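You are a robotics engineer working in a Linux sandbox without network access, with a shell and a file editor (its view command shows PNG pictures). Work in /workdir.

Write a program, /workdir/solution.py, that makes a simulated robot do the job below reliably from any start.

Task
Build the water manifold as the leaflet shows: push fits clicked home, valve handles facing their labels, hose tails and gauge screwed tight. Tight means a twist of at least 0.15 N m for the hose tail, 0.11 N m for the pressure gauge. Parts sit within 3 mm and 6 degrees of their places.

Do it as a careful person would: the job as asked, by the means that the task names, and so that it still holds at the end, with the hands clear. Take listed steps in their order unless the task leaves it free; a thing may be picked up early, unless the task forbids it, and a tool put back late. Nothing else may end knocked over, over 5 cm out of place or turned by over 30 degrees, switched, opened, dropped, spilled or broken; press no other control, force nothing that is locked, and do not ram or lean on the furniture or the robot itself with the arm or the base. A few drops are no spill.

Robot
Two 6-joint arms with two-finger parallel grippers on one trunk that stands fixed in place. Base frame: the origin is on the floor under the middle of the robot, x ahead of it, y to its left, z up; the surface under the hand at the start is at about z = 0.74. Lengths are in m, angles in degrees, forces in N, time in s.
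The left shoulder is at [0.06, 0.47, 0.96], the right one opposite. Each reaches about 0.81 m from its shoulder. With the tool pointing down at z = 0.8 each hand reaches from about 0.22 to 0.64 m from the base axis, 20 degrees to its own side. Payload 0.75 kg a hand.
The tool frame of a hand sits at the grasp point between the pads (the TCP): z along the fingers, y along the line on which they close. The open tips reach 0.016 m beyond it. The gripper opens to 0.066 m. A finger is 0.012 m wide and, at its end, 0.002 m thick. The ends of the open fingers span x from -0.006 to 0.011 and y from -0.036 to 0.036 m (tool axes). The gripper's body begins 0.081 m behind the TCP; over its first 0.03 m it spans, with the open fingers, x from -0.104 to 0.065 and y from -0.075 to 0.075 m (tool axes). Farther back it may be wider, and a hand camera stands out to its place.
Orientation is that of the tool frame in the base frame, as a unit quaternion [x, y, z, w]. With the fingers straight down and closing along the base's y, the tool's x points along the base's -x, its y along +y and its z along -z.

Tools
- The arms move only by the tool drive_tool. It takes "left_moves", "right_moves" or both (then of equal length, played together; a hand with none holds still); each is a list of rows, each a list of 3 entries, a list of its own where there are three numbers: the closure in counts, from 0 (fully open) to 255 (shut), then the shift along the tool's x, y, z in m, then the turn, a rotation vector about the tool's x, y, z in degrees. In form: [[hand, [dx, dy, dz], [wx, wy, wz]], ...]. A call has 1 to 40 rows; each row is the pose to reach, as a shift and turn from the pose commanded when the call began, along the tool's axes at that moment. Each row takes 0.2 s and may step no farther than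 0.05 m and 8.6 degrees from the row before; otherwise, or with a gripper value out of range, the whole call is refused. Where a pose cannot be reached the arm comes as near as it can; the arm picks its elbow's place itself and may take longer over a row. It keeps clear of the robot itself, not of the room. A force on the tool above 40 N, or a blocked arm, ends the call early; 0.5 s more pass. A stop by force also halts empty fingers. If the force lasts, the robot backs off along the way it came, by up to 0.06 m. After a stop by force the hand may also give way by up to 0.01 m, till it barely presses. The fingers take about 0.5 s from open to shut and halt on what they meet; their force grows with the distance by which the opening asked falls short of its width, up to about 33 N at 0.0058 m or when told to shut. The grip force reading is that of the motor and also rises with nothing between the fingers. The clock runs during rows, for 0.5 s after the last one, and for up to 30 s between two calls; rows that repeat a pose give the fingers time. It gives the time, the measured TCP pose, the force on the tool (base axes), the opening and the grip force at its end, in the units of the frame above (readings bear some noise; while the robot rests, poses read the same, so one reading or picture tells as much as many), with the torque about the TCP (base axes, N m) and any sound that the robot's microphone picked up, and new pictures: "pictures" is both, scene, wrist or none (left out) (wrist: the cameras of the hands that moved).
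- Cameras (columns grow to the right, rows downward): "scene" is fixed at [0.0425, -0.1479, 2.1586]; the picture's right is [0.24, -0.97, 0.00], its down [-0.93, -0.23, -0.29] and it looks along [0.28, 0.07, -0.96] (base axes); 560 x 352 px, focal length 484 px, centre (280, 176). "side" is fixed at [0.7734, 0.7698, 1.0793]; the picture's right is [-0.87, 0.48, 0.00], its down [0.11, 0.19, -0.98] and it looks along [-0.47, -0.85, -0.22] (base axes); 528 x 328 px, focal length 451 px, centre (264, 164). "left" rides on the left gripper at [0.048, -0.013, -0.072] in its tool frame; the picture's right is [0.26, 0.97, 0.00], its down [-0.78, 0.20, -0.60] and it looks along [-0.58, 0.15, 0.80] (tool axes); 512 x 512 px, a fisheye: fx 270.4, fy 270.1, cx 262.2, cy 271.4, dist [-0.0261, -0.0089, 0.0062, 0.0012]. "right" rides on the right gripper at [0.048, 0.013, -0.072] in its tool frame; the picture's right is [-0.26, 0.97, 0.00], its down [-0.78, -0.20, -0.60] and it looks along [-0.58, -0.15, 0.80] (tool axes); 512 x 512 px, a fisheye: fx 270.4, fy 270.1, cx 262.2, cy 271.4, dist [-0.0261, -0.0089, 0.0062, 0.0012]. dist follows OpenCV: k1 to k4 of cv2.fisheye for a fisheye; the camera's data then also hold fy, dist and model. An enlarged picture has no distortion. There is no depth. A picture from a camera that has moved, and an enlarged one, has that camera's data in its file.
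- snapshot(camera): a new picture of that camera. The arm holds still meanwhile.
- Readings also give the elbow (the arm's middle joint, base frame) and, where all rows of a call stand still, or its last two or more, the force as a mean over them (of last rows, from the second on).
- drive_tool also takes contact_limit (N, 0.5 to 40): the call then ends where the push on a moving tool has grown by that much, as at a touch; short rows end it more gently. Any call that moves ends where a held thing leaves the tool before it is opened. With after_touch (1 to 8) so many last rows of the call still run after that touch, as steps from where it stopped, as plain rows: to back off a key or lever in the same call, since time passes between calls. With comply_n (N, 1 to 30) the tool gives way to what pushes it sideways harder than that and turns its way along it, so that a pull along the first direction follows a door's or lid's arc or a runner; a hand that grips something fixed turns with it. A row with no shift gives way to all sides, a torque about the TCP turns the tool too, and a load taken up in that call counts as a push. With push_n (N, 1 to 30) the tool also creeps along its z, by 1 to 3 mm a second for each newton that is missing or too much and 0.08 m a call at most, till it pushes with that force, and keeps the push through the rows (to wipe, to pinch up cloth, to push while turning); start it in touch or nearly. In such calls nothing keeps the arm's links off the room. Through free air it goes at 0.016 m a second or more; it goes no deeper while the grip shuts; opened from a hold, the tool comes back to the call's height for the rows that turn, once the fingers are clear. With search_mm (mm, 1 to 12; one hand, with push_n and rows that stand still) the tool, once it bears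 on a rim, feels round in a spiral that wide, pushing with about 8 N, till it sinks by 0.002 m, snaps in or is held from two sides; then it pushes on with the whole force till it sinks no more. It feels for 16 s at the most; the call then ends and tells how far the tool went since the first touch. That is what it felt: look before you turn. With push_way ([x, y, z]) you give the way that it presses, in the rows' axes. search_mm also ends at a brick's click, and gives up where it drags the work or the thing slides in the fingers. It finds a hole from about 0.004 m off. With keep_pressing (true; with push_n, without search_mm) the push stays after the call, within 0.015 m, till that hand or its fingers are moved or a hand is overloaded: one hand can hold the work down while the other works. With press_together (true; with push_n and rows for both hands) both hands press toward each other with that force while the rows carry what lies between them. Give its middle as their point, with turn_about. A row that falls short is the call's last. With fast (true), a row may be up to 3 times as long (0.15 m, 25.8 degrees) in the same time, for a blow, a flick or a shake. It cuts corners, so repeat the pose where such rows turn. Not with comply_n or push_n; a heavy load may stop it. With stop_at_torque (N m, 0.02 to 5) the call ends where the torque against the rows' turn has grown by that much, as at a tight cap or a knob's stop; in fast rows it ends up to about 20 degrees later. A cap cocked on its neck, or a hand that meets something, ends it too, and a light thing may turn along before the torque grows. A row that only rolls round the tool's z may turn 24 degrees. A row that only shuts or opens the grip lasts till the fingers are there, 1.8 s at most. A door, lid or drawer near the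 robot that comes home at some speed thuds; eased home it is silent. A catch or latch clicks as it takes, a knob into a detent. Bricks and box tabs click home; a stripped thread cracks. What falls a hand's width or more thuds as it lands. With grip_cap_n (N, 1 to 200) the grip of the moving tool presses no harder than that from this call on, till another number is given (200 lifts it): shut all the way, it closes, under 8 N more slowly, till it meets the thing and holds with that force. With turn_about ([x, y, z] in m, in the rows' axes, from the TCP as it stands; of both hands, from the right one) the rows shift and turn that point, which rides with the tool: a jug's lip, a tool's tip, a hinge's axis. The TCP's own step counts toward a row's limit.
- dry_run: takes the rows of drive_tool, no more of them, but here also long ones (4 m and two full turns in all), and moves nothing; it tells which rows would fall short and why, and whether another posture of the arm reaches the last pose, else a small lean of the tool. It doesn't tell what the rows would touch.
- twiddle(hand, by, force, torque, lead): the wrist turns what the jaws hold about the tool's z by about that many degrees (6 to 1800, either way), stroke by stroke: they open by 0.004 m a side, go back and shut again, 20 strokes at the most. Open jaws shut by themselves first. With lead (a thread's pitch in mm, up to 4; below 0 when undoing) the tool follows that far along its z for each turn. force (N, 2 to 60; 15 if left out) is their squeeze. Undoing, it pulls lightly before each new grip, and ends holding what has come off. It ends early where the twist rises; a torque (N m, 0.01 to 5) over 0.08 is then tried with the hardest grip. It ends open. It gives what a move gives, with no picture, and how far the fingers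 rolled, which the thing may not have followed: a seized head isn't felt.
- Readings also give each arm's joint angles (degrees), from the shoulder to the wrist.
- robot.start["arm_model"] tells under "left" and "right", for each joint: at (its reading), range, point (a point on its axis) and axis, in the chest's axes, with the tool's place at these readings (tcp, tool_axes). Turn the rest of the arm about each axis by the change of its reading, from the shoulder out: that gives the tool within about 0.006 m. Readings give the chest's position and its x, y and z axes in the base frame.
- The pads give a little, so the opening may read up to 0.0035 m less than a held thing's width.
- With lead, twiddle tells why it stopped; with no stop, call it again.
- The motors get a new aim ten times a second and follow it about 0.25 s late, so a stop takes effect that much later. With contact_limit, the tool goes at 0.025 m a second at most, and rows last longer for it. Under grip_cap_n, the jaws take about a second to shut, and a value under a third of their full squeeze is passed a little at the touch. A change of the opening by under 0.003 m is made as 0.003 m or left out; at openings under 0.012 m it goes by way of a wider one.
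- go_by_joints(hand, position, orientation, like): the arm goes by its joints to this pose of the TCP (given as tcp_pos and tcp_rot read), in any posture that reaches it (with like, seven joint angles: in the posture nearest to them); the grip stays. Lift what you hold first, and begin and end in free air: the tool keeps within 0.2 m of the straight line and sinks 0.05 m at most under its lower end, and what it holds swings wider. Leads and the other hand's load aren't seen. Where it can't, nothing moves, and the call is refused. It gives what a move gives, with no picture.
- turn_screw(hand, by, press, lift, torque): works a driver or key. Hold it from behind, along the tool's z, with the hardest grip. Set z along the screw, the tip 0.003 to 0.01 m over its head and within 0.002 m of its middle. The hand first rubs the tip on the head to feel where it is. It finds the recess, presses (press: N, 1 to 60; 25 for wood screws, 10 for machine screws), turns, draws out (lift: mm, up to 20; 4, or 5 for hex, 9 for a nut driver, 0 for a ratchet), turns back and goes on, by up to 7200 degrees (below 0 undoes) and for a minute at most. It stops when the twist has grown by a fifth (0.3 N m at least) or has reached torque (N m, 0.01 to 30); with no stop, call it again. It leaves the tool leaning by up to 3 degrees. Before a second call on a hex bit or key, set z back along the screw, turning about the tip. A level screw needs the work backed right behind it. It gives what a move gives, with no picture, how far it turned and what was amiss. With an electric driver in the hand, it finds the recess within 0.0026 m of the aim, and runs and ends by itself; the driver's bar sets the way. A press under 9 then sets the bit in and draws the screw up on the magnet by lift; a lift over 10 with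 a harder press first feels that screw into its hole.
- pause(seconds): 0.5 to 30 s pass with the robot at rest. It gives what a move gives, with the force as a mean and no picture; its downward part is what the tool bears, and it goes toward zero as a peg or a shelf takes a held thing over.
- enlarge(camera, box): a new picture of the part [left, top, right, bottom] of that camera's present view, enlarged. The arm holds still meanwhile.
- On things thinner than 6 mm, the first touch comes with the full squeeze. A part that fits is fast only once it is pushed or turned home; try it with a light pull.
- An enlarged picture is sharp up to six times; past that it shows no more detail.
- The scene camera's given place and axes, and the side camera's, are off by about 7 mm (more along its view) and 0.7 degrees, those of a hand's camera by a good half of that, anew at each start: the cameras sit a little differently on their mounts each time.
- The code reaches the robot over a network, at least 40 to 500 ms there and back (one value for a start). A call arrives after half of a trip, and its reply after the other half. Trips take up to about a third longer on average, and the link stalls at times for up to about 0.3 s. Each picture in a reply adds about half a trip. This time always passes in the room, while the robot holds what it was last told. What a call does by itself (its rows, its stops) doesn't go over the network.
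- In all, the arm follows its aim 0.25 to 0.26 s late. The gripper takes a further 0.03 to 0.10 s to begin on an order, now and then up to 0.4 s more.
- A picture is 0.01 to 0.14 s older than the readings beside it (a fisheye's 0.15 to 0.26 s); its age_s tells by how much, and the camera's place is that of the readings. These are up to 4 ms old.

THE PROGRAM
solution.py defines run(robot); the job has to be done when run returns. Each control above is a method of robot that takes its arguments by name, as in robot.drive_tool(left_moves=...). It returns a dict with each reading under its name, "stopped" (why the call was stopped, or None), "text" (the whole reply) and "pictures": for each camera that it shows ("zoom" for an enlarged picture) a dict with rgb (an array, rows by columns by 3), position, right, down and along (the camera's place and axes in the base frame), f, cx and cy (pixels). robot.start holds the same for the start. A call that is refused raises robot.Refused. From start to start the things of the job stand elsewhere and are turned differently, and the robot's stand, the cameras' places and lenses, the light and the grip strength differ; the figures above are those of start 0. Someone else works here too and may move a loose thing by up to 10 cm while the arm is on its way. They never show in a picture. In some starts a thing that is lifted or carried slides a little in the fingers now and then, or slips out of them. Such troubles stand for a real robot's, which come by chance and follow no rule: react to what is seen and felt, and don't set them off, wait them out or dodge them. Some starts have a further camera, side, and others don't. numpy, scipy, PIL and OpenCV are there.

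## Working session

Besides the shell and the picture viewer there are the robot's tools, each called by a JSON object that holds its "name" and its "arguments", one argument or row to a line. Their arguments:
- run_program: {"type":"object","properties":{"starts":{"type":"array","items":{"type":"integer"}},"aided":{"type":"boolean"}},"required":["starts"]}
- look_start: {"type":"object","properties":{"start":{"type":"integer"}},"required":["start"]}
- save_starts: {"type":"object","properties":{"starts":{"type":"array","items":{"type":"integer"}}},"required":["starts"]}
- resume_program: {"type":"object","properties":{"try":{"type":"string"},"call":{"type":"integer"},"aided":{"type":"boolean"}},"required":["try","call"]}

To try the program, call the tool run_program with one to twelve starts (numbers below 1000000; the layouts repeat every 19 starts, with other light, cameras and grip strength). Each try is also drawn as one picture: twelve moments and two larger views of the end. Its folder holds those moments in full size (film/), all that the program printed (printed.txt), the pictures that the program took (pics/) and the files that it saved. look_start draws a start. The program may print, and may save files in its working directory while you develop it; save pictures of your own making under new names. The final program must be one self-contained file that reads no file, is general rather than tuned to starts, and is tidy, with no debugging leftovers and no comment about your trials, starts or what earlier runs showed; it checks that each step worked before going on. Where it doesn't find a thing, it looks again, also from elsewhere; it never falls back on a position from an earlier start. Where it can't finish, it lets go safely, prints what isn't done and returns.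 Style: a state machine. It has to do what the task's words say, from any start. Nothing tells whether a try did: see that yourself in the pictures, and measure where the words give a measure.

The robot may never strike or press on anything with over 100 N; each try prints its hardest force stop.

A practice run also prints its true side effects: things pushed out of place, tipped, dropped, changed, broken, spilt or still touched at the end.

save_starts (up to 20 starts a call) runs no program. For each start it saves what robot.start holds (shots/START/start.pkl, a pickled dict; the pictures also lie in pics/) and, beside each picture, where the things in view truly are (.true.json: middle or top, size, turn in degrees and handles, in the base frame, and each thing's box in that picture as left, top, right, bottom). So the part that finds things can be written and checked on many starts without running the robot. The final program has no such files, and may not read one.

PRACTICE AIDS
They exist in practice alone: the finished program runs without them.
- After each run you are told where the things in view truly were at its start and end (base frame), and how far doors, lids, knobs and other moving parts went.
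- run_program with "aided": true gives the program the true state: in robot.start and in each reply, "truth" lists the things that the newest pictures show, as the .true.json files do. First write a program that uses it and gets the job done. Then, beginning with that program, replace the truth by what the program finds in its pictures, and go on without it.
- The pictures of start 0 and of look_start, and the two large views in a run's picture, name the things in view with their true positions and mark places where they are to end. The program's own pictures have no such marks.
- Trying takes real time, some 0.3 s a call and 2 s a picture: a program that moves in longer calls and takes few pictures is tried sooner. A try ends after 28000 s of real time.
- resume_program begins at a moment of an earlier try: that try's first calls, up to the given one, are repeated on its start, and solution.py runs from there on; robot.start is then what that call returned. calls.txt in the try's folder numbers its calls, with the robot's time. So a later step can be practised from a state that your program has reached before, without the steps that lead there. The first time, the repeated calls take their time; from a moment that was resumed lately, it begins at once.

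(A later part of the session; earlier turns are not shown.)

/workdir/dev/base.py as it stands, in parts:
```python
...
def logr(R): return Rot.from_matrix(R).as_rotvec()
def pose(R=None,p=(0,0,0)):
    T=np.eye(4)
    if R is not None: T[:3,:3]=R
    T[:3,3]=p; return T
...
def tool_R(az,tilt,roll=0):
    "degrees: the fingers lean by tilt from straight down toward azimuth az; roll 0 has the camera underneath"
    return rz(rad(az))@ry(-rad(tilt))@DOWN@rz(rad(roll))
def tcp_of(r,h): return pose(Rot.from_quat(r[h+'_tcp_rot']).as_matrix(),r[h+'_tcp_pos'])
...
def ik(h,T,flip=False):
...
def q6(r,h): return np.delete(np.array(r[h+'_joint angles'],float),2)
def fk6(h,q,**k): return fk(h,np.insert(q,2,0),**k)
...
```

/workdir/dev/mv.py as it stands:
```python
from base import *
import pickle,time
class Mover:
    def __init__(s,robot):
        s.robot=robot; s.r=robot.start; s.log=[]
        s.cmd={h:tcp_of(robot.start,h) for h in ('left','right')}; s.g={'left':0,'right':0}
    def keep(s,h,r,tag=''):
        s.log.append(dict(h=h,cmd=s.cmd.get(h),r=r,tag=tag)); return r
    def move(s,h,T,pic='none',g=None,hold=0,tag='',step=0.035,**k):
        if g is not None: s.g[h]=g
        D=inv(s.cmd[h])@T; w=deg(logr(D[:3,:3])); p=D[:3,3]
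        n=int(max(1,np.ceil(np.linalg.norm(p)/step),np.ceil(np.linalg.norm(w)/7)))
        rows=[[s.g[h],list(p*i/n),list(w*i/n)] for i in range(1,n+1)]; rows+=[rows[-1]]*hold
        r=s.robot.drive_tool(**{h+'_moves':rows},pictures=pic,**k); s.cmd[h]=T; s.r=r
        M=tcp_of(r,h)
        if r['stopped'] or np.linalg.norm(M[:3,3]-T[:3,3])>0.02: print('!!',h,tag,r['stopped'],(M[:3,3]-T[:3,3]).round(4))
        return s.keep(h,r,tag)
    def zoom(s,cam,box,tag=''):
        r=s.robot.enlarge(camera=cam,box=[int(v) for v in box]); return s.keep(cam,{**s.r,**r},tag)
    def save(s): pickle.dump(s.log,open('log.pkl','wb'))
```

```bash
cd /workdir; python - <<'E'
import json,glob
for s in range(19):
    t=json.load(open(glob.glob(f'shots/{s}/pics/*scene*.true.json')[0]))['things']
    W=[x for x in t if x['name']=='manifold pipe'][0]['centre']
    print(s,W[:2],' | '.join(f"{x['name'].replace('strainer ','').replace(' riser pipe','').replace('pressure ','').replace('hose ','').replace('gauge ad','ad').replace(' valve','V')} {1000*(x['centre'][0]-W[0]):.0f},{1000*(x['centre'][1]-W[1]):.0f},{1000*x['centre'][2]-700:.0f} t{x['tilt']}" for x in t if 'manifold' not in x['name'])) if s in(0,1,3,5,13) else None
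E
cat > solution.py <<'E'
import sys
sys.path.insert(0,'/workdir/dev')
from mv import *
np.set_printoptions(suppress=True,linewidth=200,precision=2)
def run(robot):
    m=Mover(robot); h='left'
    def show(tag,r,T=None):
        M=tcp_of(r,h); T=m.cmd[h] if T is None else T
        print(tag,'t',r['t'],'err',(M[:3,3]-T[:3,3])*1000,'rot',deg(logr(M[:3,:3]@T[:3,:3].T)),'q',q6(r,h),'F',r[h+'_ft_force'],r[h+'_ft_torque'],r['stopped'],r.get('sound'))
    def go(T,flip=False):
        q=ik(h,T,flip)
        try:
            r=robot.go_by_joints(hand=h,position=list(T[:3,3]),orientation=list(Rot.from_matrix(T[:3,:3]).as_quat()),like=list(np.insert(q,2,0)))
        except robot.Refused as e:
            print('refused',e); return
        m.cmd[h]=T; m.keep(h,r,'go'); show('go %s'%q,r); return r
    r=go(pose(tool_R(0,0),[0.3,0.45,1.0])); print(r['text'])
    go(pose(tool_R(0,0),[0.3,0.44,1.0]))
    go(pose(tool_R(-30,45),[0.5,0.1,0.95]))
    go(pose(tool_R(-45,90),[0.5,0.05,0.95]),True)
    show('rows',m.move(h,pose(tool_R(-45,90),[0.5,0.05,0.92])))
    show('rows',m.move(h,pose(tool_R(-20,90),[0.5,0.05,0.92])))
    show('rows',m.move(h,pose(tool_R(0,90),[0.5,0.05,0.92])))
    show('rows',m.move(h,pose(tool_R(0,45),[0.5,0.05,0.92])))
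    go(pose(tool_R(-30,45),[0.5,0.1,0.95]))
    go(pose(tool_R(0,0,170),[0.4,0.3,0.95]))
    go(pose(tool_R(0,0,-100),[0.4,0.3,0.95]))
    # presses on the manifold plate's front edge and on the table
    for az,tilt,p in ((0,0,[0.30,0.50,0.757]),(-20,45,[0.42,0.45,0.757])):
        T=pose(tool_R(az,tilt),p); go(pose(None,[0,0,0.06])@T)
        show('shut',m.move(h,pose(None,[0,0,0.02])@T,g=255))
        for dz in (0,-5,-10,-15,-20,-25,-30,-20,-10,0,20):
            r=m.move(h,pose(None,[0,0,dz/1000])@T,hold=2,tag='press'); show('press %d'%dz,r)
            if r['stopped']: print(r['text']); break
        go(pose(None,[0,0,0.03])@T)
        r=m.move(h,pose(None,[0,0,-0.02])@T,contact_limit=6,tag='touch'); show('touch',r,T); print(r['text'][:300])
        M=tcp_of(r,h); m.cmd[h]=M
        r=m.move(h,pose(None,[0,0,0.02])@M,hold=2,tag='up'); show('up20',r)
        r=m.move(h,M,hold=2,tag='down'); show('down20',r)
        d=list(M[:3,:3].T@[0,0,-1.])
        r=robot.drive_tool(left_moves=[[255,[0,0,0],[0,0,0]]]*10,push_n=20,push_way=d); show('push_n',r); m.keep(h,r,'push'); print(r['text'][:400])
        r=m.move(h,pose(None,[0,0,0.02])@M,hold=2,tag='up'); show('up20',r)
        go(pose(None,[0,0,0.1])@T)
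    m.save()
E
```

```text
0 [0.465, -0.04] washer -116,-397,61 t0 | washer 102,-207,61 t0 | washer -102,-305,61 t0 | short -120,258,65 t90 | redV 115,74,68 t90 | tail -52,303,67 t111 | medium -174,213,64 t89 | blueV -70,390,68 t90 | tail -139,61,67 t111 | long 126,214,64 t90 | yellowV -107,145,68 t90 | tail -155,-299,67 t111 | adaptor -95,-183,69 t90 | gauge 177,-270,58 t0
1 [0.515, 0.01] washer -82,-132,61 t0 | washer -126,-166,61 t0 | washer -48,-364,61 t0 | short 134,397,64 t90 | redV 51,427,56 t90 | tail -191,182,59 t86 | medium 101,339,65 t90 | blueV 139,206,68 t90 | tail 106,93,67 t111 | long -128,153,65 t90 | yellowV -100,356,68 t90 | tail -151,-22,67 t111 | adaptor 116,-214,69 t90 | gauge 39,-375,70 t0
3 [0.515, 0.11] washer -92,-115,61 t0 | washer -135,-321,61 t0 | washer -134,-375,61 t0 | short 37,296,65 t90 | redV -169,283,68 t90 | tail -188,185,59 t86 | medium -11,304,88 t0 | blueV -124,394,68 t90 | tail -192,-158,62 t135 | long 14,374,64 t90 | yellowV -90,290,71 t90 | tail -164,-53,67 t111 | adaptor -145,-257,69 t90 | gauge 9,-374,70 t0
5 [0.465, 0.06] washer -105,-83,61 t0 | washer -130,-135,61 t0 | washer -130,-321,61 t0 | short -172,92,64 t90 | redV -141,312,68 t90 | tail -143,-237,67 t111 | medium -94,8,64 t90 | blueV -120,216,68 t90 | tail -176,-93,67 t111 | long 91,381,64 t90 | yellowV 121,130,68 t90 | tail -170,-35,67 t111 | adaptor -79,-365,69 t90 | gauge 13,-288,71 t15
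13 [0.515, 0.01] washer -104,-173,61 t0 | washer -117,-361,61 t0 | washer 154,-167,51 t83 | short -173,-27,64 t91 | redV 73,394,68 t90 | tail 184,176,55 t110 | medium -168,76,64 t90 | blueV -32,392,68 t90 | tail -147,112,67 t110 | long -117,207,65 t90 | yellowV -88,280,72 t90 | tail 81,-206,67 t111 | adaptor -178,-151,68 t90 | gauge -10,-396,70 t0
```

{"name": "run_program", "arguments": {
  "starts": [0]
}}

```text
start 0: the program ran to its end; ended at 56 s after 34 calls; force stops 4, the hardest at 56 N; side effects: none; picture: runs/008_start0/film.png
truly, at the start (base frame, m): strainer washer middle [0.349, -0.437, 0.761], turned 147.0 degrees; strainer washer middle [0.567, -0.247, 0.761], turned 163.0 degrees; strainer washer middle [0.363, -0.345, 0.761], turned -136.0 degrees; short riser pipe middle [0.345, 0.218, 0.765], turned -24.0 degrees; red valve middle [0.58, 0.034, 0.768], turned -67.0 degrees; hose tail middle [0.413, 0.263, 0.767], turned 23.0 degrees; medium riser pipe middle [0.291, 0.173, 0.764], turned -38.0 degrees; blue valve middle [0.395, 0.35, 0.768], turned -115.0 degrees; hose tail middle [0.326, 0.021, 0.767], turned -51.0 degrees; long riser pipe middle [0.591, 0.174, 0.764], turned -74.0 degrees; yellow valve middle [0.358, 0.105, 0.768], turned -17.0 degrees; hose tail middle [0.31, -0.339, 0.767], turned 97.0 degrees; gauge adaptor middle [0.37, -0.223, 0.769], turned 29.0 degrees; pressure gauge middle [0.642, -0.31, 0.758], turned 144.0 degrees; manifold pipe middle [0.465, -0.04, 0.786], turned -90.0 degrees; manifold work board middle [0.445, -0.04, 0.752], turned -90.0 degrees
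truly, at the end (base frame, m): strainer washer middle [0.349, -0.437, 0.761], turned 147.0 degrees; strainer washer middle [0.567, -0.247, 0.761], turned 163.0 degrees; strainer washer middle [0.363, -0.345, 0.761], turned -136.0 degrees; short riser pipe middle [0.345, 0.218, 0.765], turned -24.0 degrees; red valve middle [0.58, 0.034, 0.768], turned -67.0 degrees; hose tail middle [0.413, 0.263, 0.767], turned 23.0 degrees; medium riser pipe middle [0.291, 0.173, 0.764], turned -38.0 degrees; blue valve middle [0.395, 0.35, 0.768], turned -115.0 degrees; hose tail middle [0.326, 0.021, 0.767], turned -51.0 degrees; long riser pipe middle [0.591, 0.174, 0.764], turned -74.0 degrees; yellow valve middle [0.358, 0.105, 0.768], turned -17.0 degrees; hose tail middle [0.31, -0.339, 0.767], turned 97.0 degrees; gauge adaptor middle [0.37, -0.223, 0.769], turned 29.0 degrees; pressure gauge middle [0.642, -0.31, 0.758], turned 144.0 degrees; manifold pipe middle [0.465, -0.04, 0.786], turned -90.0 degrees; manifold work board middle [0.445, -0.04, 0.752], turned -90.0 degrees
orce on the tool passed its limit at 47 N (the readings are from after the stop); the commanded pose is now the measured one
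go [  -7.1    20.37  146.45  144.51   33.7  -169.21] t 47.3 err [-2.5  0.  -7.1] rot [-0.28  0.82  0.26] q [  -7.2   21.8  146.3  144.8   34.1 -169.4] F [2.6, -0.2, -3.7] [0.0, -0.1, 0.0] None None
!! left touch stopped in row 2 (left hand): the force on the tool changed by as much as was asked; the commanded pose now lies on the row's line, as far along as the tool got [-0.01 -0.    0.02]
touch t 49.3 err [-5.8 -0.7  1.5] rot [-0.41  0.28 -0.27] q [  -7.5   27.6  146.2  148.4   39.5 -174.7] F [-5.3, 0.4, 6.9] [-0.04, -0.02, 0.05] stopped in row 2 (left hand): the force on the tool changed by as much as was asked; the commanded pose now lies on the row's line, as far along as the tool got None
t: 49.3
left_tcp_pos: [0.4142, 0.4493, 0.7585]
left_tcp_rot: [0.161, 0.91, -0.071, 0.375]
left_ft_force: [-5.3, 0.4, 6.9]
left_ft_torque: [-0.04, -0.02, 0.05]
left_opening: 0.0
left_finger_force: 0.2
left_joint angles: [-7.5, 27.6, 0.0, 146.2, 148.4, 39.5, -174.7]
left_elbow: [0.2501, 0.495, 1.1979]
up20 t 50.5 err [ 0.9  0.4 -3.1] rot [ 0.06  0.36 -0.01] q [  -7.4   22.9  146.6  145.1   35.5 -170.7] F [2.4, -0.3, -4.0] [-0.06, -0.08, 0.03] None None
down20 t 51.7 err [-1.4 -0.2  1.4] rot [ 0.17  0.44 -0.22] q [  -7.4   26.9  146.3  147.8   38.6 -174.2] F [-1.6, -0.4, 3.2] [0.04, 0.1, 0.02] None None
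push_n t 53.2 err [-0.8 -0.1  0. ] rot [ 0.02 -0.27 -0.46] q [  -7.8   27.7  146.3  147.7   39.9 -174.9] F [-3.3, 0.5, 4.4] [0.05, 0.16, -0.03] stopped in row 3 (left hand): the force on the tool passed its limit at 49 N (the readings are from after the stop); the commanded pose is now the measured one None
t: 53.2
left_tcp_pos: [0.4134, 0.4492, 0.7585]
left_tcp_rot: [0.165, 0.909, -0.072, 0.377]
left_ft_force: [-3.3, 0.5, 4.4]
left_mean force: [-10.25, 0.51, 14.63]
left_ft_torque: [0.05, 0.16, -0.03]
left_opening: 0.0
left_finger_force: 0.1
left_joint angles: [-7.8, 27.7, 0.0, 146.3, 147.7, 39.9, -174.9]
left_elbow: [0.2501, 0.4958, 1.198]
right_tcp_pos: [0.375, -0.1814, 1.008]
right_tcp_rot: [-0.00
up20 t 54.4 err [-2.2  0.1 -0.4] rot [-0.02 -0.26 -0.36] q [  -7.8   22.4  147.5  144.9   36.4 -171.3] F [1.6, -0.5, -5.1] [-0.03, -0.12, 0.02] None None
go [  -7.1     3.09  146.25  119.33   21.68 -141.05] t 55.7 err [-6.5 -0.1 -9.7] rot [-0.28  1.45  0.22] q [  -7.3    4.3  146.9  119.9   21.9 -141.7] F [0.0, 0.7, -1.8] [-0.11, -0.07, 0.0] None None
```

```bash
cd /workdir; cut -c1-330 runs/008_start0/printed.txt | grep -v '^left_\|^right_\|^t:\|^chest' | head -70
```

```text
go [  4.76 -21.24 123.1   -0.    78.15   4.76] t 1.7 err [-0.4 -1.3 -2.8] rot [0.   1.03 0.23] q [  5.  -20.4 122.9   0.1  78.5   5.1] F [3.3, -0.4, 0.8] [-0.02, 0.12, 0.02] None None
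go [  7.13 -21.04 122.93  -0.    78.11   7.13] t 2.5 err [-0.8  0.5 -3.5] rot [0.   0.92 0.23] q [  6.9 -20.4 123.    0.1  78.3   7.1] F [1.8, 0.0, 1.5] [0.04, 0.15, -0.01] None None
go [ 43.3   21.24  93.73 -24.89  22.73  32.66] t 4.4 err [ -3.7   4.4 -10.4] rot [ 1.14  1.29 -0.06] q [ 43.1  21.6  94.6 -23.8  23.1  31.4] F [-2.6, 3.2, -0.2] [0.07, 0.08, 0.05] None None
go [ 43.02  33.13 106.46  -2.6  -49.62   1.69] t 6.6 err [-1.  -1.3 -5.1] rot [ 0.63  0.88 -0.33] q [ 43.1  33.4 106.3  -3.  -48.7   2.1] F [0.5, -0.6, 1.7] [0.1, 0.09, -0.05] None None
rows t 7.4 err [-2.2  0.2 -4.3] rot [ 0.76  1.   -0.26] q [ 43.1  37.4 106.4  -2.8 -52.4   1.8] F [-0.5, 0.6, 2.3] [0.09, 0.04, -0.02] None None
rows t 8.8 err [-2.6  1.1 -9.3] rot [ 1.37  0.75 -0.28] q [ 54.4  40.8 100.2  41.6 -57.5 -25.7] F [-2.9, 2.7, 1.7] [0.03, 0.11, -0.05] None None
rows t 10.0 err [-1.2  1.8 -9.2] rot [ 1.13  0.81 -0.32] q [ 60.2  47.6  85.6  68.9 -67.9 -44.1] F [-1.3, 2.9, 1.7] [0.03, 0.05, -0.12] None None
!! left  None [-0.    0.   -0.02]
rows t 12.2 err [ -3.4   2.9 -24.8] rot [ 1.98  1.57 -0.3 ] q [  54.6   40.    71.8  132.9  -51.5 -101.5] F [0.3, 0.0, -2.1] [-0.06, -0.06, -0.07] None None
go [ 43.3   21.24  93.73 -24.89  22.73  32.66] t 16.1 err [ -1.7  -1.2 -19.3] rot [ 1.18  1.7  -0.18] q [ 43.4  23.3  93.4 -23.8  22.9  31.7] F [3.2, -3.9, -0.8] [-0.08, -0.04, -0.02] None None
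go [  26.57    7.25  102.27   -0.     70.47 -143.43] t 19.1 err [-0.4 -0.3 -9.4] rot [ 0.71  1.1  -0.13] q [  26.7    8.7  102.3   -0.2   70.3 -143.4] F [3.3, -1.5, -1.1] [-0.03, -0.09, 0.0] None None
go [ 26.57   7.25 102.27  -0.    70.47 126.57] t 23.3 err [-2.   0.5 -9.7] rot [ 0.78  1.29 -0.51] q [ 26.6   8.6 102.5   0.   70.5 126.2] F [1.3, -0.7, -0.7] [-0.03, -0.13, -0.01] None None
go [ -7.13   0.94 142.91  -0.    36.15  -7.13] t 25.8 err [-2.  -0.6 -3.8] rot [-0.23  1.03 -0.34] q [ -7.1   2.1 142.6   0.2  36.4  -7.7] F [3.7, -0.4, -2.0] [0.01, 0.11, -0.02] None None
shut t 26.8 err [-0.9 -0.3  0.4] rot [-0.11  0.34  0.34] q [ -7.1   9.6 143.9   0.   26.9  -6.8] F [1.1, 0.5, 1.0] [-0.02, 0.14, -0.02] None None
press 0 t 28.0 err [-0.4 -0.3 -0.7] rot [0.   0.34 0.23] q [ -7.1  14.5 144.    0.   21.9  -6.9] F [0.3, -0.1, 2.1] [-0.01, 0.07, 0.0] None None
press -5 t 29.2 err [-0.3 -0.1  4. ] rot [0.   0.34 0.23] q [ -7.1  14.7 144.    0.   21.7  -6.9] F [-5.9, -0.1, 31.0] [-0.03, 0.39, 0.01] None None
!! left press stopped in row 2 (left hand): the force on the tool passed its limit at 56 N (the readings are from after the stop); the commanded pose is now the measured one [-0.   -0.    0.01]
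press -10 t 30.2 err [-0.3 -1.1  8.8] rot [0.   0.34 0.  ] q [ -6.8  14.6 144.   -0.1  21.8  -6.8] F [-2.1, -1.9, 4.0] [-0.01, 0.11, 0.04] stopped in row 2 (left hand): the force on the tool passed its limit at 56 N (the readings are from after the stop); the commanded pose is now the measured one None
left joints allow a turn about the tool's z of: [170.0, -180.0]
stops so far: 1, the hardest at 56 N
stopped in row 2 (left hand): the force on the tool passed its limit at 56 N (the readings are from after the stop); the commanded pose is now the measured one
go [ -7.13   7.34 143.96  -0.    28.7   -7.13] t 31.1 err [-2.3 -1.  -4.5] rot [0.   0.57 0.  ] q [ -6.9   8.4 144.   -0.1  28.3  -6.9] F [2.8, 0.3, -2.7] [0.0, -0.11, 0.02] None None
!! left touch stopped in row 2 (left hand): the force on the tool changed by as much as was asked; the commanded pose now lies on the row's line, as far along as the tool got [-0.   -0.    0.02]
touch t 33.4 err [-0.3 -0.3 -1. ] rot [0.11 0.   0.11] q [ -7.   14.5 144.3  -0.3  21.2  -6.7] F [-1.0, -1.1, 6.7] [0.05, -0.02, 0.06] stopped in row 2 (left hand): the force on the tool changed by as much as was asked; the commanded pose now lies on the row's line, as far along as the tool got None
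up20 t 34.5 err [-2.9 -0.4 -3.1] rot [-0.12  0.69  0.  ] q [ -6.9  10.5 144.3  -0.3  26.   -6.6] F [0.2, -0.3, -4.3] [0.04, -0.12, 0.04] None None
down20 t 35.7 err [-0.5  0.   0.6] rot [-0.    0.11  0.  ] q [ -7.   14.3 144.2  -0.4  21.6  -6.6] F [-1.3, -0.2, 1.8] [-0.02, 0.12, 0.03] None None
push_n t 37.3 err [-0.2  0.2  0.1] rot [-0.    0.11  0.  ] q [ -7.   14.5 144.2  -0.4  21.4  -6.5] F [0.6, -0.2, 5.2] [0.01, -0.03, 0.02] stopped in row 4 (left hand): the force on the tool passed its limit at 41 N (the readings are from after the stop); the commanded pose is now the measured one None
up20 t 38.5 err [-2.5 -0.2  0.8] rot [-0.    0.57  0.  ] q [ -7.    9.6 144.2  -0.3  26.8  -6.6] F [1.3, 0.4, -2.8] [0.02, -0.12, 0.02] None None
go [ -7.13  -6.47 140.4   -0.    46.08  -7.13] t 39.7 err [-5.8 -0.9 -7. ] rot [ 0.    1.26 -0.11] q [ -6.9  -5.4 141.1  -0.3  45.7  -6.9] F [-0.4, -0.1, -2.7] [0.05, -0.07, -0.03] None None
go [  -7.1    12.71  146.9   136.86   28.1  -160.31] t 43.2 err [-0.1  0.  -0.5] rot [-0.21  0.14  0.08] q [  -7.1   12.9  146.7  136.5   28.  -159.9] F [1.2, 0.7, 1.1] [-0.05, -0.09, -0.06] None None
shut t 44.2 err [-5.7  0.  -2.9] rot [-0.04  1.1   0.07] q [  -7.1   23.   146.6  146.1   35.  -171.2] F [-1.2, 0.6, 3.0] [0.05, 0.08, -0.04] None None
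press 0 t 45.4 err [-5.2  0.5  1.4] rot [-0.18  0.54  0.2 ] q [  -7.3   27.5  146.   148.8   38.9 -174.8] F [-16.8, 1.8, 23.1] [0.05, 0.31, 0.01] None None
!! left press stopped in row 3 (left hand): the force on the tool passed its limit at 47 N (the readings are from after the stop); the commanded pose is now the measured one [-0.01  0.    0.01]
press -5 t 46.4 err [-5.4  0.3  6.6] rot [-0.21  0.14  0.08] q [  -7.3   27.6  146.2  149.2   39.5 -175.2] F [-6.8, 0.9, 10.2] [0.08, 0.22, -0.02] stopped in row 3 (left hand): the force on the tool passed its limit at 47 N (the readings are from after the stop); the commanded pose is now the measured one None
left joints allow a turn about the tool's z of: [0.0, -350.0]
stops so far: 3, the hardest at 56 N
stopped in row 3 (left hand): the force on the tool passed its limit at 47 N (the readings are from after the stop); the commanded pose is now the measured one
go [  -7.1    20.37  146.45  144.51   33.7  -169.21] t 47.3 err [-2.5  0.  -7.1] rot [-0.28  0.82  0.26] q [  -7.2   21.8  146.3  144.8   34.1 -169.4] F [2.6, -0.2, -3.7] [0.0, -0.1, 0.0] None None
!! left touch stopped in row 2 (left hand): the force on the tool changed by as much as was asked; the commanded pose now lies on the row's line, as far along as the tool got [-0.01 -0.    0.02]
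touch t 49.3 err [-5.8 -0.7  1.5] rot [-0.41  0.28 -0.27] q [  -7.5   27.6  146.2  148.4   39.5 -174.7] F [-5.3, 0.4, 6.9] [-0.04, -0.02, 0.05] stopped in row 2 (left hand): the force on the tool changed by as much as was asked; the commanded pose now lies on the row's line, as far along as the tool got None
up20 t 50.5 err [ 0.9  0.4 -3.1] rot [ 0.06  0.36 -0.01] q [  -7.4   22.9  146.6  145.1   35.5 -170.7] F [2.4, -0.3, -4.0] [-0.06, -0.08, 0.03] None None
down20 t 51.7 err [-1.4 -0.2  1.4] rot [ 0.17  0.44 -0.22] q [  -7.4   26.9  146.3  147.8   38.6 -174.2] F [-1.6, -0.4, 3.2] [0.04, 0.1, 0.02] None None
push_n t 53.2 err [-0.8 -0.1  0. ] rot [ 0.02 -0.27 -0.46] q [  -7.8   27.7  146.3  147.7   39.9 -174.9] F [-3.3, 0.5, 4.4] [0.05, 0.16, -0.03] stopped in row 3 (left hand): the force on the tool passed its limit at 49 N (the readings are from after the stop); the commanded pose is now the measured one None
up20 t 54.4 err [-2.2  0.1 -0.4] rot [-0.02 -0.26 -0.36] q [  -7.8   22.4  147.5  144.9   36.4 -171.3] F [1.6, -0.5, -5.1] [-0.03, -0.12, 0.02] None None
go [  -7.1     3.09  146.25  119.33   21.68 -141.05] t 55.7 err [-6.5 -0.1 -9.7] rot [-0.28  1.45  0.22] q [  -7.3    4.3  146.9  119.9   21.9 -141.7] F [0.0, 0.7, -1.8] [-0.11, -0.07, 0.0] None None
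```

```bash
cd /workdir/dev; cat > t9.py <<'E'
from dbg import *
def grav(h,q):
    T,F=fk6(h,q,frames=True); s,e,w=F[0][0],F[2][0],F[3][0]
    M=[(0.8,(s+e)/2,1),(0.75,(e+w)/2,2),(1.0,w+0.08*T[:3,2]+0.0*T[:3,0],5)]
    return np.array([sum(m*9.81*np.cross(p-F[j][0],[0,0,-1])@F[j][1] for m,p,k in M if k>=j) for j in range(6)])
for run in ('005_start13','006_start2','007_start13'):
  L=pickle.load(open(f'/workdir/runs/{run}/log.pkl','rb'))
  for h in ('left','right'):
    D=[];G=[];S=[];last=None
    for e in L:
        if e['h']!=h or e['tag'] in('later',) or e['cmd'] is None: continue
        r=e['r']; q=ik(h,tcp_of(r,h)); qc=ik(h,e['cmd'])
        if q is None or qc is None or np.abs(q-q6(r,h)).max()>2 or np.abs(q-qc).max()>4: last=None; continue
        if last is not None: D.append(qc-q); G.append(grav(h,q)); S.append(q-last)
        last=q
    D,G,S=map(np.array,(D,G,S))
    if len(D)<10: continue
    for j in range(6):
        m=np.abs(S[:,j])>0.3; s=np.sign(S[m,j]); g=G[m,j]
        A=np.c_[s,g,s*np.abs(g),np.ones(len(s))]; c=np.linalg.solve(A.T@A+1e-2*np.eye(4),A.T@D[m,j]); res=A@c-D[m,j]
        print(run,h,j,m.sum(),c,'res %.2f med %.2f'%(res.std(),np.median(np.abs(res))),'g',g.min().round(1),g.max().round(1))
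    if run[:3]=='007' and h=='left':
        for j in range(6): print(j,np.c_[S[j*14:j*14+14,j],D[j*14:j*14+14,j]].T)
E
python t9.py
```

```text
Traceback (most recent call last):
  File "/workdir/dev/t9.py", line 11, in <module>
    if e['h']!=h or e['tag'] in('later',) or e['cmd'] is None: continue
       ~^^^^^
TypeError: tuple indices must be integers or slices, not str
```

```bash
cd /workdir/dev; sed -i "s/for run in ('005_start13',/for run in (/" t9.py; python t9.py
```

```text
006_start2 left 0 8 [-0.01  0.    0.    0.13] res 0.27 med 0.21 g 0.0 0.0
006_start2 left 1 16 [ 0.52  0.01  0.02 -0.27] res 0.23 med 0.19 g 4.0 9.0
006_start2 left 2 17 [-0.7  -1.11  0.32  3.81] res 0.25 med 0.17 g 2.8 3.9
006_start2 left 3 3 [-0.19  0.11 -0.1  -1.12] res 0.17 med 0.20 g -0.1 -0.0
006_start2 left 4 16 [ 0.34  0.64 -0.73  0.07] res 0.29 med 0.25 g -0.0 0.2
006_start2 left 5 6 [-0.23 -0.    0.    0.35] res 0.12 med 0.12 g -0.0 0.0
006_start2 right 0 16 [-0.03  0.    0.   -0.08] res 0.20 med 0.15 g 0.0 0.0
006_start2 right 1 27 [ 0.26 -0.07  0.09  0.27] res 0.29 med 0.27 g 3.2 9.0
006_start2 right 2 27 [-0.21 -0.06  0.17 -0.09] res 0.33 med 0.21 g 2.6 4.1
006_start2 right 3 7 [-0.43  1.56  2.85 -0.99] res 0.39 med 0.34 g -0.0 0.0
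006_start2 right 4 25 [ 0.28 -0.84  0.2   0.19] res 0.32 med 0.21 g -0.0 0.5
006_start2 right 5 16 [-0.08  0.    0.    0.26] res 0.39 med 0.24 g -0.0 0.0
007_start13 left 0 32 [ 0.08  0.    0.   -0.08] res 0.12 med 0.07 g 0.0 0.0
007_start13 left 1 28 [-0.2  -0.14  0.12  0.66] res 0.29 med 0.14 g 2.8 9.1
007_start13 left 2 31 [-0.49  0.37  0.19 -1.53] res 0.32 med 0.23 g 3.4 4.4
007_start13 left 3 85 [-0.21 -1.33 -0.96 -0.35] res 0.46 med 0.35 g -0.4 0.3
007_start13 left 4 42 [ 0.07 -1.   -0.01  0.38] res 0.28 med 0.21 g -0.0 0.6
007_start13 left 5 87 [-0.28  0.    0.    0.22] res 0.46 med 0.35 g -0.0 0.0
0 [[-1.79  0.47  0.73  0.42  0.72  0.62  0.5  -0.45 -0.51 -0.78 -0.5  -0.71 -0.53  1.73]
 [-0.15 -0.02 -0.15  0.03 -0.09 -0.11 -0.01 -0.16 -0.25 -0.07 -0.17 -0.06 -0.13 -0.06]]
1 [[-1.24 -0.05  0.02  0.62  0.96  0.72  0.81 -0.06  0.03 -0.6  -1.08 -0.59 -0.73  0.78]
 [-1.34 -0.49  0.29  0.47  0.31  0.39  0.37 -0.37 -1.2  -1.4  -1.12 -1.33 -1.4   0.22]]
2 [[-2.31  0.31  0.68  0.92  0.77  1.25  0.75 -0.52 -0.44 -0.92 -0.96 -0.88 -0.76  2.15]
 [ 0.09  0.58  0.7   0.58  0.61  0.16  0.21 -0.07 -0.43 -0.31 -0.16 -0.08 -0.12  0.13]]
3 [[-3.35  2.04  0.19  2.18  0.75  1.09  2.56 -1.5  -1.94 -0.37 -2.26 -1.67 -1.02  3.89]
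 [-0.49 -1.03  0.28 -0.4   0.35  0.76 -0.3  -0.3   0.14 -0.99 -0.22 -0.05 -0.53  0.08]]
4 [[-3.14  0.11  1.34  1.13  1.19  1.36  1.34 -0.37 -1.93 -0.66 -1.41 -1.48 -1.16  3.2 ]
 [-0.75  0.34  0.2   0.27  0.28  0.12 -0.02 -0.85 -0.12 -0.66 -0.45 -0.17 -0.21  0.19]]
5 [[-4.59  1.09  1.95  1.73  1.05  0.46  2.46 -1.76 -1.69 -0.71 -3.03  0.47 -2.83  4.93]
 [-0.06  0.34 -0.1  -0.33  0.11  1.16  0.2   0.47  0.66 -0.13  1.4  -0.57  0.76  0.33]]
007_start13 right 0 18 [-0.02  0.    0.    0.02] res 0.21 med 0.10 g 0.0 0.0
007_start13 right 1 18 [ 0.72 -0.16  0.    0.97] res 0.18 med 0.05 g 2.9 9.0
007_start13 right 2 19 [ 1.92  0.28 -0.39 -1.34] res 0.27 med 0.15 g 3.6 4.3
007_start13 right 3 19 [ 0.1   0.9  -0.41 -0.31] res 0.23 med 0.14 g -0.3 0.2
007_start13 right 4 19 [-0.15 -0.14  1.38  0.1 ] res 0.21 med 0.14 g -0.0 0.5
007_start13 right 5 17 [ 0.01  0.   -0.    0.13] res 0.33 med 0.21 g -0.0 0.0
```

```bash
cd /workdir; cat > solution.py <<'E'
import sys
sys.path.insert(0,'/workdir/dev')
from mv import *
np.set_printoptions(suppress=True,linewidth=200,precision=2)
def run(robot):
    m=Mover(robot); h='left'; out=[]
    def go(q):
        T=fk6(h,q)
        r=robot.go_by_joints(hand=h,position=list(T[:3,3]),orientation=list(Rot.from_matrix(T[:3,:3]).as_quat()),like=list(np.insert(q,2,0)))
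        m.cmd[h]=T; out.append(('go',q,r)); return r
    for T in (pose(tool_R(-15,55),[0.5,0.1,0.9]),pose(tool_R(-10,10),[0.38,0.3,0.86])):
        q0=ik(h,T); go(q0)
        for a in list(np.arange(0,2.5,.15))+list(np.arange(2.5,-1,-.15))+list(np.arange(-1,2.5,.3)):
            q=q0+a*np.array([.5,-1,1,1,1,1]); r=m.move(h,fk6(h,q)); out.append(('ramp',q,r))
        for k in range(3): out.append(('wait',q,robot.pause(seconds=1)))
    rng=np.random.default_rng(0)
    for k in range(14):
        while True:
            T=pose(tool_R(-rng.uniform(-20,70),rng.uniform(0,60),rng.uniform(-50,50)),[rng.uniform(.3,.62),rng.uniform(0,.4),rng.uniform(.88,.98)]); q=ik(h,T)
            if q is not None and q[4]>20 and q[2]>35 and np.abs(q[[3,5]]).max()<150: break
        go(q)
        for d in ([0,0,-.02],[0,0,-.03],[0,0,0]):
            U=pose(None,d)@T; qq=ik(h,U)
            if qq is not None: out.append(('line',qq,m.move(h,U,step=0.007)))
    pickle.dump(out,open('log.pkl','wb'))
E
```

```text
(no output)
```

{"name": "run_program", "arguments": {
  "starts": [0,101,202]
}}

```text
start 0: the program ran to its end; ended at 188 s after 170 calls; force stops 0; side effects: none; picture: runs/009_start0/film.png
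truly, at the start (base frame, m): strainer washer middle [0.349, -0.437, 0.761], turned 147.0 degrees; strainer washer middle [0.567, -0.247, 0.761], turned 163.0 degrees; strainer washer middle [0.363, -0.345, 0.761], turned -136.0 degrees; short riser pipe middle [0.345, 0.218, 0.765], turned -24.0 degrees; red valve middle [0.58, 0.034, 0.768], turned -67.0 degrees; hose tail middle [0.413, 0.263, 0.767], turned 23.0 degrees; medium riser pipe middle [0.291, 0.173, 0.764], turned -38.0 degrees; blue valve middle [0.395, 0.35, 0.768], turned -115.0 degrees; hose tail middle [0.326, 0.021, 0.767], turned -51.0 degrees; long riser pipe middle [0.591, 0.174, 0.764], turned -74.0 degrees; yellow valve middle [0.358, 0.105, 0.768], turned -17.0 degrees; hose tail middle [0.31, -0.339, 0.767], turned 97.0 degrees; gauge adaptor middle [0.37, -0.223, 0.769], turned 29.0 degrees; pressure gauge middle [0.642, -0.31, 0.758], turned 144.0 degrees; manifold pipe middle [0.465, -0.04, 0.786], turned -90.0 degrees; manifold work board middle [0.445, -0.04, 0.752], turned -90.0 degrees
truly, at the end (base frame, m): strainer washer middle [0.349, -0.437, 0.761], turned 147.0 degrees; strainer washer middle [0.567, -0.247, 0.761], turned 163.0 degrees; strainer washer middle [0.363, -0.345, 0.761], turned -136.0 degrees; short riser pipe middle [0.345, 0.218, 0.765], turned -24.0 degrees; red valve middle [0.58, 0.034, 0.768], turned -67.0 degrees; hose tail middle [0.413, 0.263, 0.767], turned 23.0 degrees; medium riser pipe middle [0.291, 0.173, 0.764], turned -38.0 degrees; blue valve middle [0.395, 0.35, 0.768], turned -115.0 degrees; hose tail middle [0.326, 0.021, 0.767], turned -51.0 degrees; long riser pipe middle [0.591, 0.174, 0.764], turned -74.0 degrees; yellow valve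 middle [0.358, 0.105, 0.768], turned -17.0 degrees; hose tail middle [0.31, -0.339, 0.767], turned 97.0 degrees; gauge adaptor middle [0.37, -0.223, 0.769], turned 29.0 degrees; pressure gauge middle [0.642, -0.31, 0.758], turned 144.0 degrees; manifold pipe middle [0.465, -0.04, 0.786], turned -90.0 degrees; manifold work board middle [0.445, -0.04, 0.752], turned -90.0 degrees
!! left  None [-0.01  0.   -0.02]
!! left  None [-0.   -0.   -0.02]
!! left  None [-0.    0.   -0.02]
!! left  None [-0.    0.   -0.02]
!! left  None [-0.    0.   -0.02]
!! left  None [-0.    0.   -0.03]
!! left  None [-0.   -0.   -0.02]
!! left  None [-0.    0.   -0.02]
!! left  None [-0.    0.   -0.02]

start 101: the program ran to its end; ended at 215 s after 170 calls; force stops 0; side effects: none; picture: runs/009_start101/film.png
truly, at the start (base frame, m): strainer washer middle [0.446, -0.309, 0.749], turned -172.0 degrees; strainer washer middle [0.42, -0.007, 0.761], turned 112.0 degrees; strainer washer middle [0.403, -0.052, 0.761], turned -9.0 degrees; short riser pipe middle [0.45, 0.492, 0.764], turned 27.0 degrees; red valve middle [0.546, 0.508, 0.768], turned 16.0 degrees; hose tail middle [0.412, 0.313, 0.767], turned -101.0 degrees; medium riser pipe middle [0.57, 0.424, 0.765], turned -98.0 degrees; blue valve middle [0.367, 0.261, 0.768], turned 117.0 degrees; hose tail middle [0.352, 0.347, 0.767], turned -130.0 degrees; long riser pipe middle [0.634, 0.492, 0.764], turned -176.0 degrees; yellow valve middle [0.623, 0.296, 0.768], turned 48.0 degrees; hose tail middle [0.357, 0.021, 0.767], turned 121.0 degrees; gauge adaptor middle [0.607, -0.063, 0.769], turned 138.0 degrees; pressure gauge middle [0.589, -0.198, 0.77], turned 37.0 degrees; manifold pipe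 middle [0.515, 0.11, 0.786], turned -90.0 degrees; manifold work board middle [0.495, 0.11, 0.752], turned -90.0 degrees
truly, at the end (base frame, m): strainer washer middle [0.446, -0.309, 0.749], turned -172.0 degrees; strainer washer middle [0.42, -0.007, 0.761], turned 112.0 degrees; strainer washer middle [0.403, -0.052, 0.761], turned -9.0 degrees; short riser pipe middle [0.45, 0.492, 0.764], turned 27.0 degrees; red valve middle [0.546, 0.508, 0.768], turned 16.0 degrees; hose tail middle [0.412, 0.313, 0.767], turned -101.0 degrees; medium riser pipe middle [0.57, 0.424, 0.765], turned -98.0 degrees; blue valve middle [0.367, 0.261, 0.768], turned 117.0 degrees; hose tail middle [0.352, 0.347, 0.767], turned -130.0 degrees; long riser pipe middle [0.634, 0.492, 0.764], turned -176.0 degrees; yellow valve middle [0.623, 0.296, 0.768], turned 48.0 degrees; hose tail middle [0.357, 0.021, 0.767], turned 121.0 degrees; gauge adaptor middle [0.607, -0.063, 0.769], turned 138.0 degrees; pressure gauge middle [0.589, -0.198, 0.77], turned 37.0 degrees; manifold pipe middle [0.515, 0.11, 0.786], turned -90.0 degrees; manifold work board middle [0.495, 0.11, 0.752], turned -90.0 degrees
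!! left  None [-0.01  0.   -0.02]
!! left  None [-0.   -0.   -0.02]
!! left  None [-0.01  0.   -0.02]
!! left  None [-0.    0.   -0.02]
!! left  None [-0.    0.   -0.02]
!! left  None [-0.   -0.   -0.02]
!! left  None [-0.    0.   -0.02]
!! left  None [-0.    0.   -0.02]

start 202: the program ran to its end; ended at 222 s after 170 calls; force stops 0; side effects: none; picture: runs/009_start202/film.png
truly, at the start (base frame, m): strainer washer middle [0.347, -0.22, 0.761], turned -10.0 degrees; strainer washer middle [0.363, -0.41, 0.761], turned 9.0 degrees; strainer washer middle [0.363, -0.164, 0.761], turned -48.0 degrees; short riser pipe middle [0.39, 0.099, 0.765], turned -123.0 degrees; red valve middle [0.612, 0.247, 0.768], turned 49.0 degrees; hose tail middle [0.329, 0.22, 0.761], turned 140.0 degrees; medium riser pipe middle [0.384, 0.276, 0.765], turned 46.0 degrees; blue valve middle [0.634, 0.037, 0.768], turned -160.0 degrees; hose tail middle [0.307, -0.103, 0.755], turned -153.0 degrees; long riser pipe middle [0.575, 0.369, 0.753], turned -121.0 degrees; yellow valve middle [0.314, 0.101, 0.761], turned -176.0 degrees; hose tail middle [0.345, -0.269, 0.767], turned 151.0 degrees; gauge adaptor middle [0.644, -0.305, 0.769], turned -93.0 degrees; pressure gauge middle [0.649, -0.352, 0.77], turned 94.0 degrees; manifold pipe middle [0.515, -0.09, 0.786], turned -90.0 degrees; manifold work board middle [0.495, -0.09, 0.752], turned -90.0 degrees
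truly, at the end (base frame, m): strainer washer middle [0.347, -0.22, 0.761], turned -10.0 degrees; strainer washer middle [0.363, -0.41, 0.761], turned 9.0 degrees; strainer washer middle [0.363, -0.164, 0.761], turned -48.0 degrees; short riser pipe middle [0.39, 0.099, 0.765], turned -123.0 degrees; red valve middle [0.612, 0.247, 0.768], turned 49.0 degrees; hose tail middle [0.329, 0.22, 0.761], turned 140.0 degrees; medium riser pipe middle [0.384, 0.276, 0.765], turned 46.0 degrees; blue valve middle [0.634, 0.037, 0.768], turned -160.0 degrees; hose tail middle [0.307, -0.103, 0.755], turned -153.0 degrees; long riser pipe middle [0.575, 0.369, 0.753], turned -121.0 degrees; yellow valve middle [0.314, 0.101, 0.761], turned -176.0 degrees; hose tail middle [0.345, -0.269, 0.767], turned 151.0 degrees; gauge adaptor middle [0.644, -0.305, 0.769], turned -93.0 degrees; pressure gauge middle [0.649, -0.352, 0.77], turned 94.0 degrees; manifold pipe middle [0.515, -0.09, 0.786], turned -90.0 degrees; manifold work board middle [0.495, -0.09, 0.752], turned -90.0 degrees
!! left  None [-0.    0.   -0.02]
!! left  None [-0.    0.   -0.02]
!! left  None [ 0.    0.   -0.02]
!! left  None [-0.01  0.   -0.02]
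!! left  None [-0.    0.   -0.02]
!! left  None [-0.01  0.   -0.02]
!! left  None [-0.    0.   -0.02]
!! left  None [-0.   -0.   -0.02]
!! left  None [-0.    0.   -0.02]
!! left  None [-0.    0.   -0.02]
```

```bash
ls /workdir/runs; ls -la --time-style=full-iso /workdir/runs/0{09,10,11}*/ | grep -E 'solution|log.pkl|film.png'
```

```text
002_start0
003_start13
004_start13
005_start13
006_start2
007_start13
008_start0
009_start0
009_start101
009_start202
-rw-r--r--  1 agent agent 1490880 1970-01-01 00:00:00.000000000 +0000 film.png
-rw-r--r--  1 agent agent  320639 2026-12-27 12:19:11.570792754 +0000 log.pkl
-rw-r--r--  1 agent agent    1339 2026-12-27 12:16:47.036772765 +0000 solution.py
-rw-r--r--  1 agent agent 1421769 1970-01-01 00:00:00.000000000 +0000 film.png
-rw-r--r--  1 agent agent  319615 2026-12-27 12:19:24.012136047 +0000 log.pkl
-rw-r--r--  1 agent agent    1339 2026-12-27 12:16:49.041079938 +0000 solution.py
-rw-r--r--  1 agent agent 1471121 1970-01-01 00:00:00.000000000 +0000 film.png
-rw-r--r--  1 agent agent  320294 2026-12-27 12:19:26.874533526 +0000 log.pkl
-rw-r--r--  1 agent agent    1339 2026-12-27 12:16:49.268098339 +0000 solution.pyls: cannot access '/workdir/runs/010*/': No such file or directory
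ls: cannot access '/workdir/runs/011*/': No such file or directory
```

```bash
cd /workdir/dev; cat > t9.py <<'E'
from dbg import *
def grav(h,q):
    T,F=fk6(h,q,frames=True); s,e,w=F[0][0],F[2][0],F[3][0]
    M=[(0.8,(s+e)/2,1),(0.75,(e+w)/2,2),(1.0,w+0.08*T[:3,2]+0.0*T[:3,0],5)]
    return np.array([sum(m*9.81*np.cross(p-F[j][0],[0,0,-1])@F[j][1] for m,p,k in M if k>=j) for j in range(6)])
def qq(r,h='left'):
    q=q6(r,h); T=tcp_of(r,h); F=fk6(h,q); J=jac(h,q)
    e=np.r_[T[:3,3]-F[:3,3],logr(T[:3,:3]@F[:3,:3].T)]; w=np.array([1/1e-4]*3+[1/6e-4]*3)
    A=J*w[:,None]; return q+deg(np.linalg.solve(A.T@A+np.eye(6)/rad(.035)**2,A.T@(e*w)))
h='left'
for run in ('009_start0','009_start101','009_start202'):
    L=pickle.load(open(f'/workdir/runs/{run}/log.pkl','rb'))
    C=np.array([e[1] for e in L]); Q=np.array([qq(e[2]) for e in L]); tag=np.array([e[0] for e in L]); G=np.array([grav(h,q) for q in Q])
    if run=='009_start0':
        for j in range(6): print(j,np.round((C-Q)[:57,j]*100).astype(int).tolist())
        print(j,np.round((C-Q)[57:114,1]*100).astype(int).tolist())
    D=(C-Q)[1:]; S=np.diff(Q,axis=0); G=G[1:]
    for j in range(6):
      for t in ('go','line'):
        m=(np.abs(S[:,j])>0.3)&(tag[1:]==t); s=np.sign(S[m,j]); g=G[m,j]
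        A=np.c_[s,g,s*np.abs(g)*(j==1),np.ones(len(s))]; c=np.linalg.solve(A.T@A+1e-2*np.diag([1,1,1,10]),A.T@D[m,j]); res=A@c-D[m,j]
        print(run,t,j,m.sum(),c,'res %.2f med %.2f'%(res.std(),np.median(np.abs(res))),'g',g.min().round(1),g.max().round(1))
E
python t9.py
```

```text
0 [19, 18, 10, 15, 8, 5, 4, 10, 17, 17, 16, 22, 26, 15, 23, 6, 13, 20, 13, 6, -2, -9, -18, -25, -20, -25, -33, -20, -24, -31, -2, -11, -18, -17, -25, -33, -16, -20, -19, -7, -13, -12, -14, 2, 17, 33, 33, 14, 19, 23, 18, 33, 24, 33, 33, 32, 32]
1 [-39, -43, -59, -73, -92, -105, -119, -131, -146, -162, -177, -183, -184, -191, -175, -181, -171, -172, -180, -163, -145, -130, -116, -101, -84, -66, -53, -36, -28, -34, -20, -25, -30, -29, -35, -52, -43, -51, -55, -48, -50, -41, -37, -68, -100, -129, -160, -185, -204, -183, -200, -203, -201, -194, -191, -184, -182]
2 [23, 22, 8, -8, -15, -21, -11, -11, -5, 4, 2, 1, 5, 4, -3, -20, -28, -37, -27, -44, -61, -74, -88, -88, -88, -93, -88, -81, -87, -88, -98, -84, -67, -75, -78, -62, -69, -48, -49, -63, -50, -54, -59, -29, 3, 31, 6, -11, 0, -17, 11, 34, 29, 12, 9, 1, -1]
3 [-96, -93, -55, -23, 45, 55, 39, 15, 31, 6, 19, -80, -59, -52, -49, -8, 14, 47, 57, 43, 30, 14, -2, -9, -21, -38, -57, -75, -61, -40, -53, -70, -83, 44, -2, -21, -36, -58, -70, -22, -85, 22, 27, -73, -105, -74, -23, 16, 35, 27, -5, -63, -34, -1, -1, -1, -1]
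4 [-27, -27, -14, 4, 17, 4, 1, 21, 32, 21, 31, 25, 35, 32, 44, 16, 29, 39, 8, -9, -18, -27, -26, -21, -25, -26, -40, -4, -18, -32, 19, 0, -13, -2, -22, -34, 7, -5, -11, 3, -11, -7, -10, 19, 20, 41, 55, 20, 12, 28, 6, 32, 23, 39, 38, 39, 39]
5 [54, 46, 30, 26, -46, -64, -53, -15, 0, 2, 6, 78, 40, 45, 68, -27, -17, -25, -83, -58, -71, -57, -45, -33, -34, 30, 19, 52, 27, -22, -7, 40, 47, -69, -3, -24, -17, 41, 26, 26, 54, -30, -34, 65, 103, 44, 34, -16, -47, -24, 24, 63, 7, 19, 19, 18, 18]
5 [-135, -133, -144, -141, -153, -150, -148, -147, -141, -140, -137, -142, -136, -130, -126, -128, -135, -136, -133, -116, -99, -83, -68, -54, -52, -42, -25, -34, -28, -31, -36, -32, -20, -40, -28, -33, -20, -23, -28, -35, -49, -36, -31, -60, -89, -117, -138, -119, -131, -138, -122, -132, -126, -120, -118, -112, -107]
009_start0 go 0 15 [ 0.19  0.    0.   -0.02] res 0.08 med 0.06 g 0.0 0.0
numpy/_core/_methods.py:222: RuntimeWarning: Degrees of freedom <= 0 for slice
  ret = _var(a, axis=axis, dtype=dtype, out=out, ddof=ddof,
numpy/_core/_methods.py:180: RuntimeWarning: invalid value encountered in divide
  arrmean = um.true_divide(arrmean, div, out=arrmean,
numpy/_core/_methods.py:214: RuntimeWarning: invalid value encountered in scalar divide
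  ret = ret.dtype.type(ret / rcount)
numpy/_core/fromnumeric.py:3860: RuntimeWarning: Mean of empty slice.
  return _methods._mean(a, axis=axis, dtype=dtype,
numpy/_core/_methods.py:144: RuntimeWarning: invalid value encountered in scalar divide
  ret = ret.dtype.type(ret / rcount)
Traceback (most recent call last):
  File "/workdir/dev/t9.py", line 22, in <module>
    print(run,t,j,m.sum(),c,'res %.2f med %.2f'%(res.std(),np.median(np.abs(res))),'g',g.min().round(1),g.max().round(1))
                                                                                       ~~~~~^^
ValueError: zero-size array to reduction operation minimum which has no identity
```

```bash
cd /workdir/dev; python - <<'E'
s=open('t9.py').read()
s=s.replace("        A=np.c_[s,g","        if m.sum()<5: continue\n        A=np.c_[s,g")
s=s.replace("for j in range(6): print(j,np.round((C-Q)[:57,j]*100).astype(int).tolist())","E=np.array([tcp_of(e[2],h)[:3,3]-fk6(h,e[1])[:3,3] for e in L]); print(np.round(E[:57].T*1e4).astype(int).tolist())")
open('t9.py','w').write(s)
E
python t9.py
```

```text
[[13, 12, 2, -1, -6, -9, -8, -10, -5, -3, -5, -11, -6, -13, -10, -20, -17, -14, -10, -19, -28, -36, -47, -51, -48, -53, -55, -50, -50, -53, -44, -44, -42, -36, -43, -44, -42, -39, -39, -34, -36, -28, -30, -23, -7, 10, 1, -12, -3, -7, -2, 7, 3, 6, 4, 2, 1], [24, 24, 19, 22, 12, 17, 15, 17, 16, 19, 17, 30, 27, 20, 24, 24, 27, 30, 31, 36, 41, 43, 42, 33, 38, 37, 33, 27, 29, 30, 39, 33, 26, 19, 23, 17, 20, 15, 18, 25, 24, 17, 18, 18, 22, 18, 21, 26, 28, 31, 26, 23, 19, 24, 26, 27, 28], [-32, -37, -60, -80, -96, -109, -118, -134, -144, -156, -171, -189, -186, -192, -181, -188, -182, -184, -182, -177, -172, -167, -166, -153, -138, -125, -112, -96, -90, -92, -91, -87, -82, -71, -83, -92, -92, -89, -95, -92, -92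, -74, -71, -97, -111, -119, -162, -188, -197, -188, -188, -186, -181, -182, -181, -179, -178]]Traceback (most recent call last):
  File "/workdir/dev/t9.py", line 16, in <module>
    print(j,np.round((C-Q)[57:114,1]*100).astype(int).tolist())
          ^
NameError: name 'j' is not defined
```

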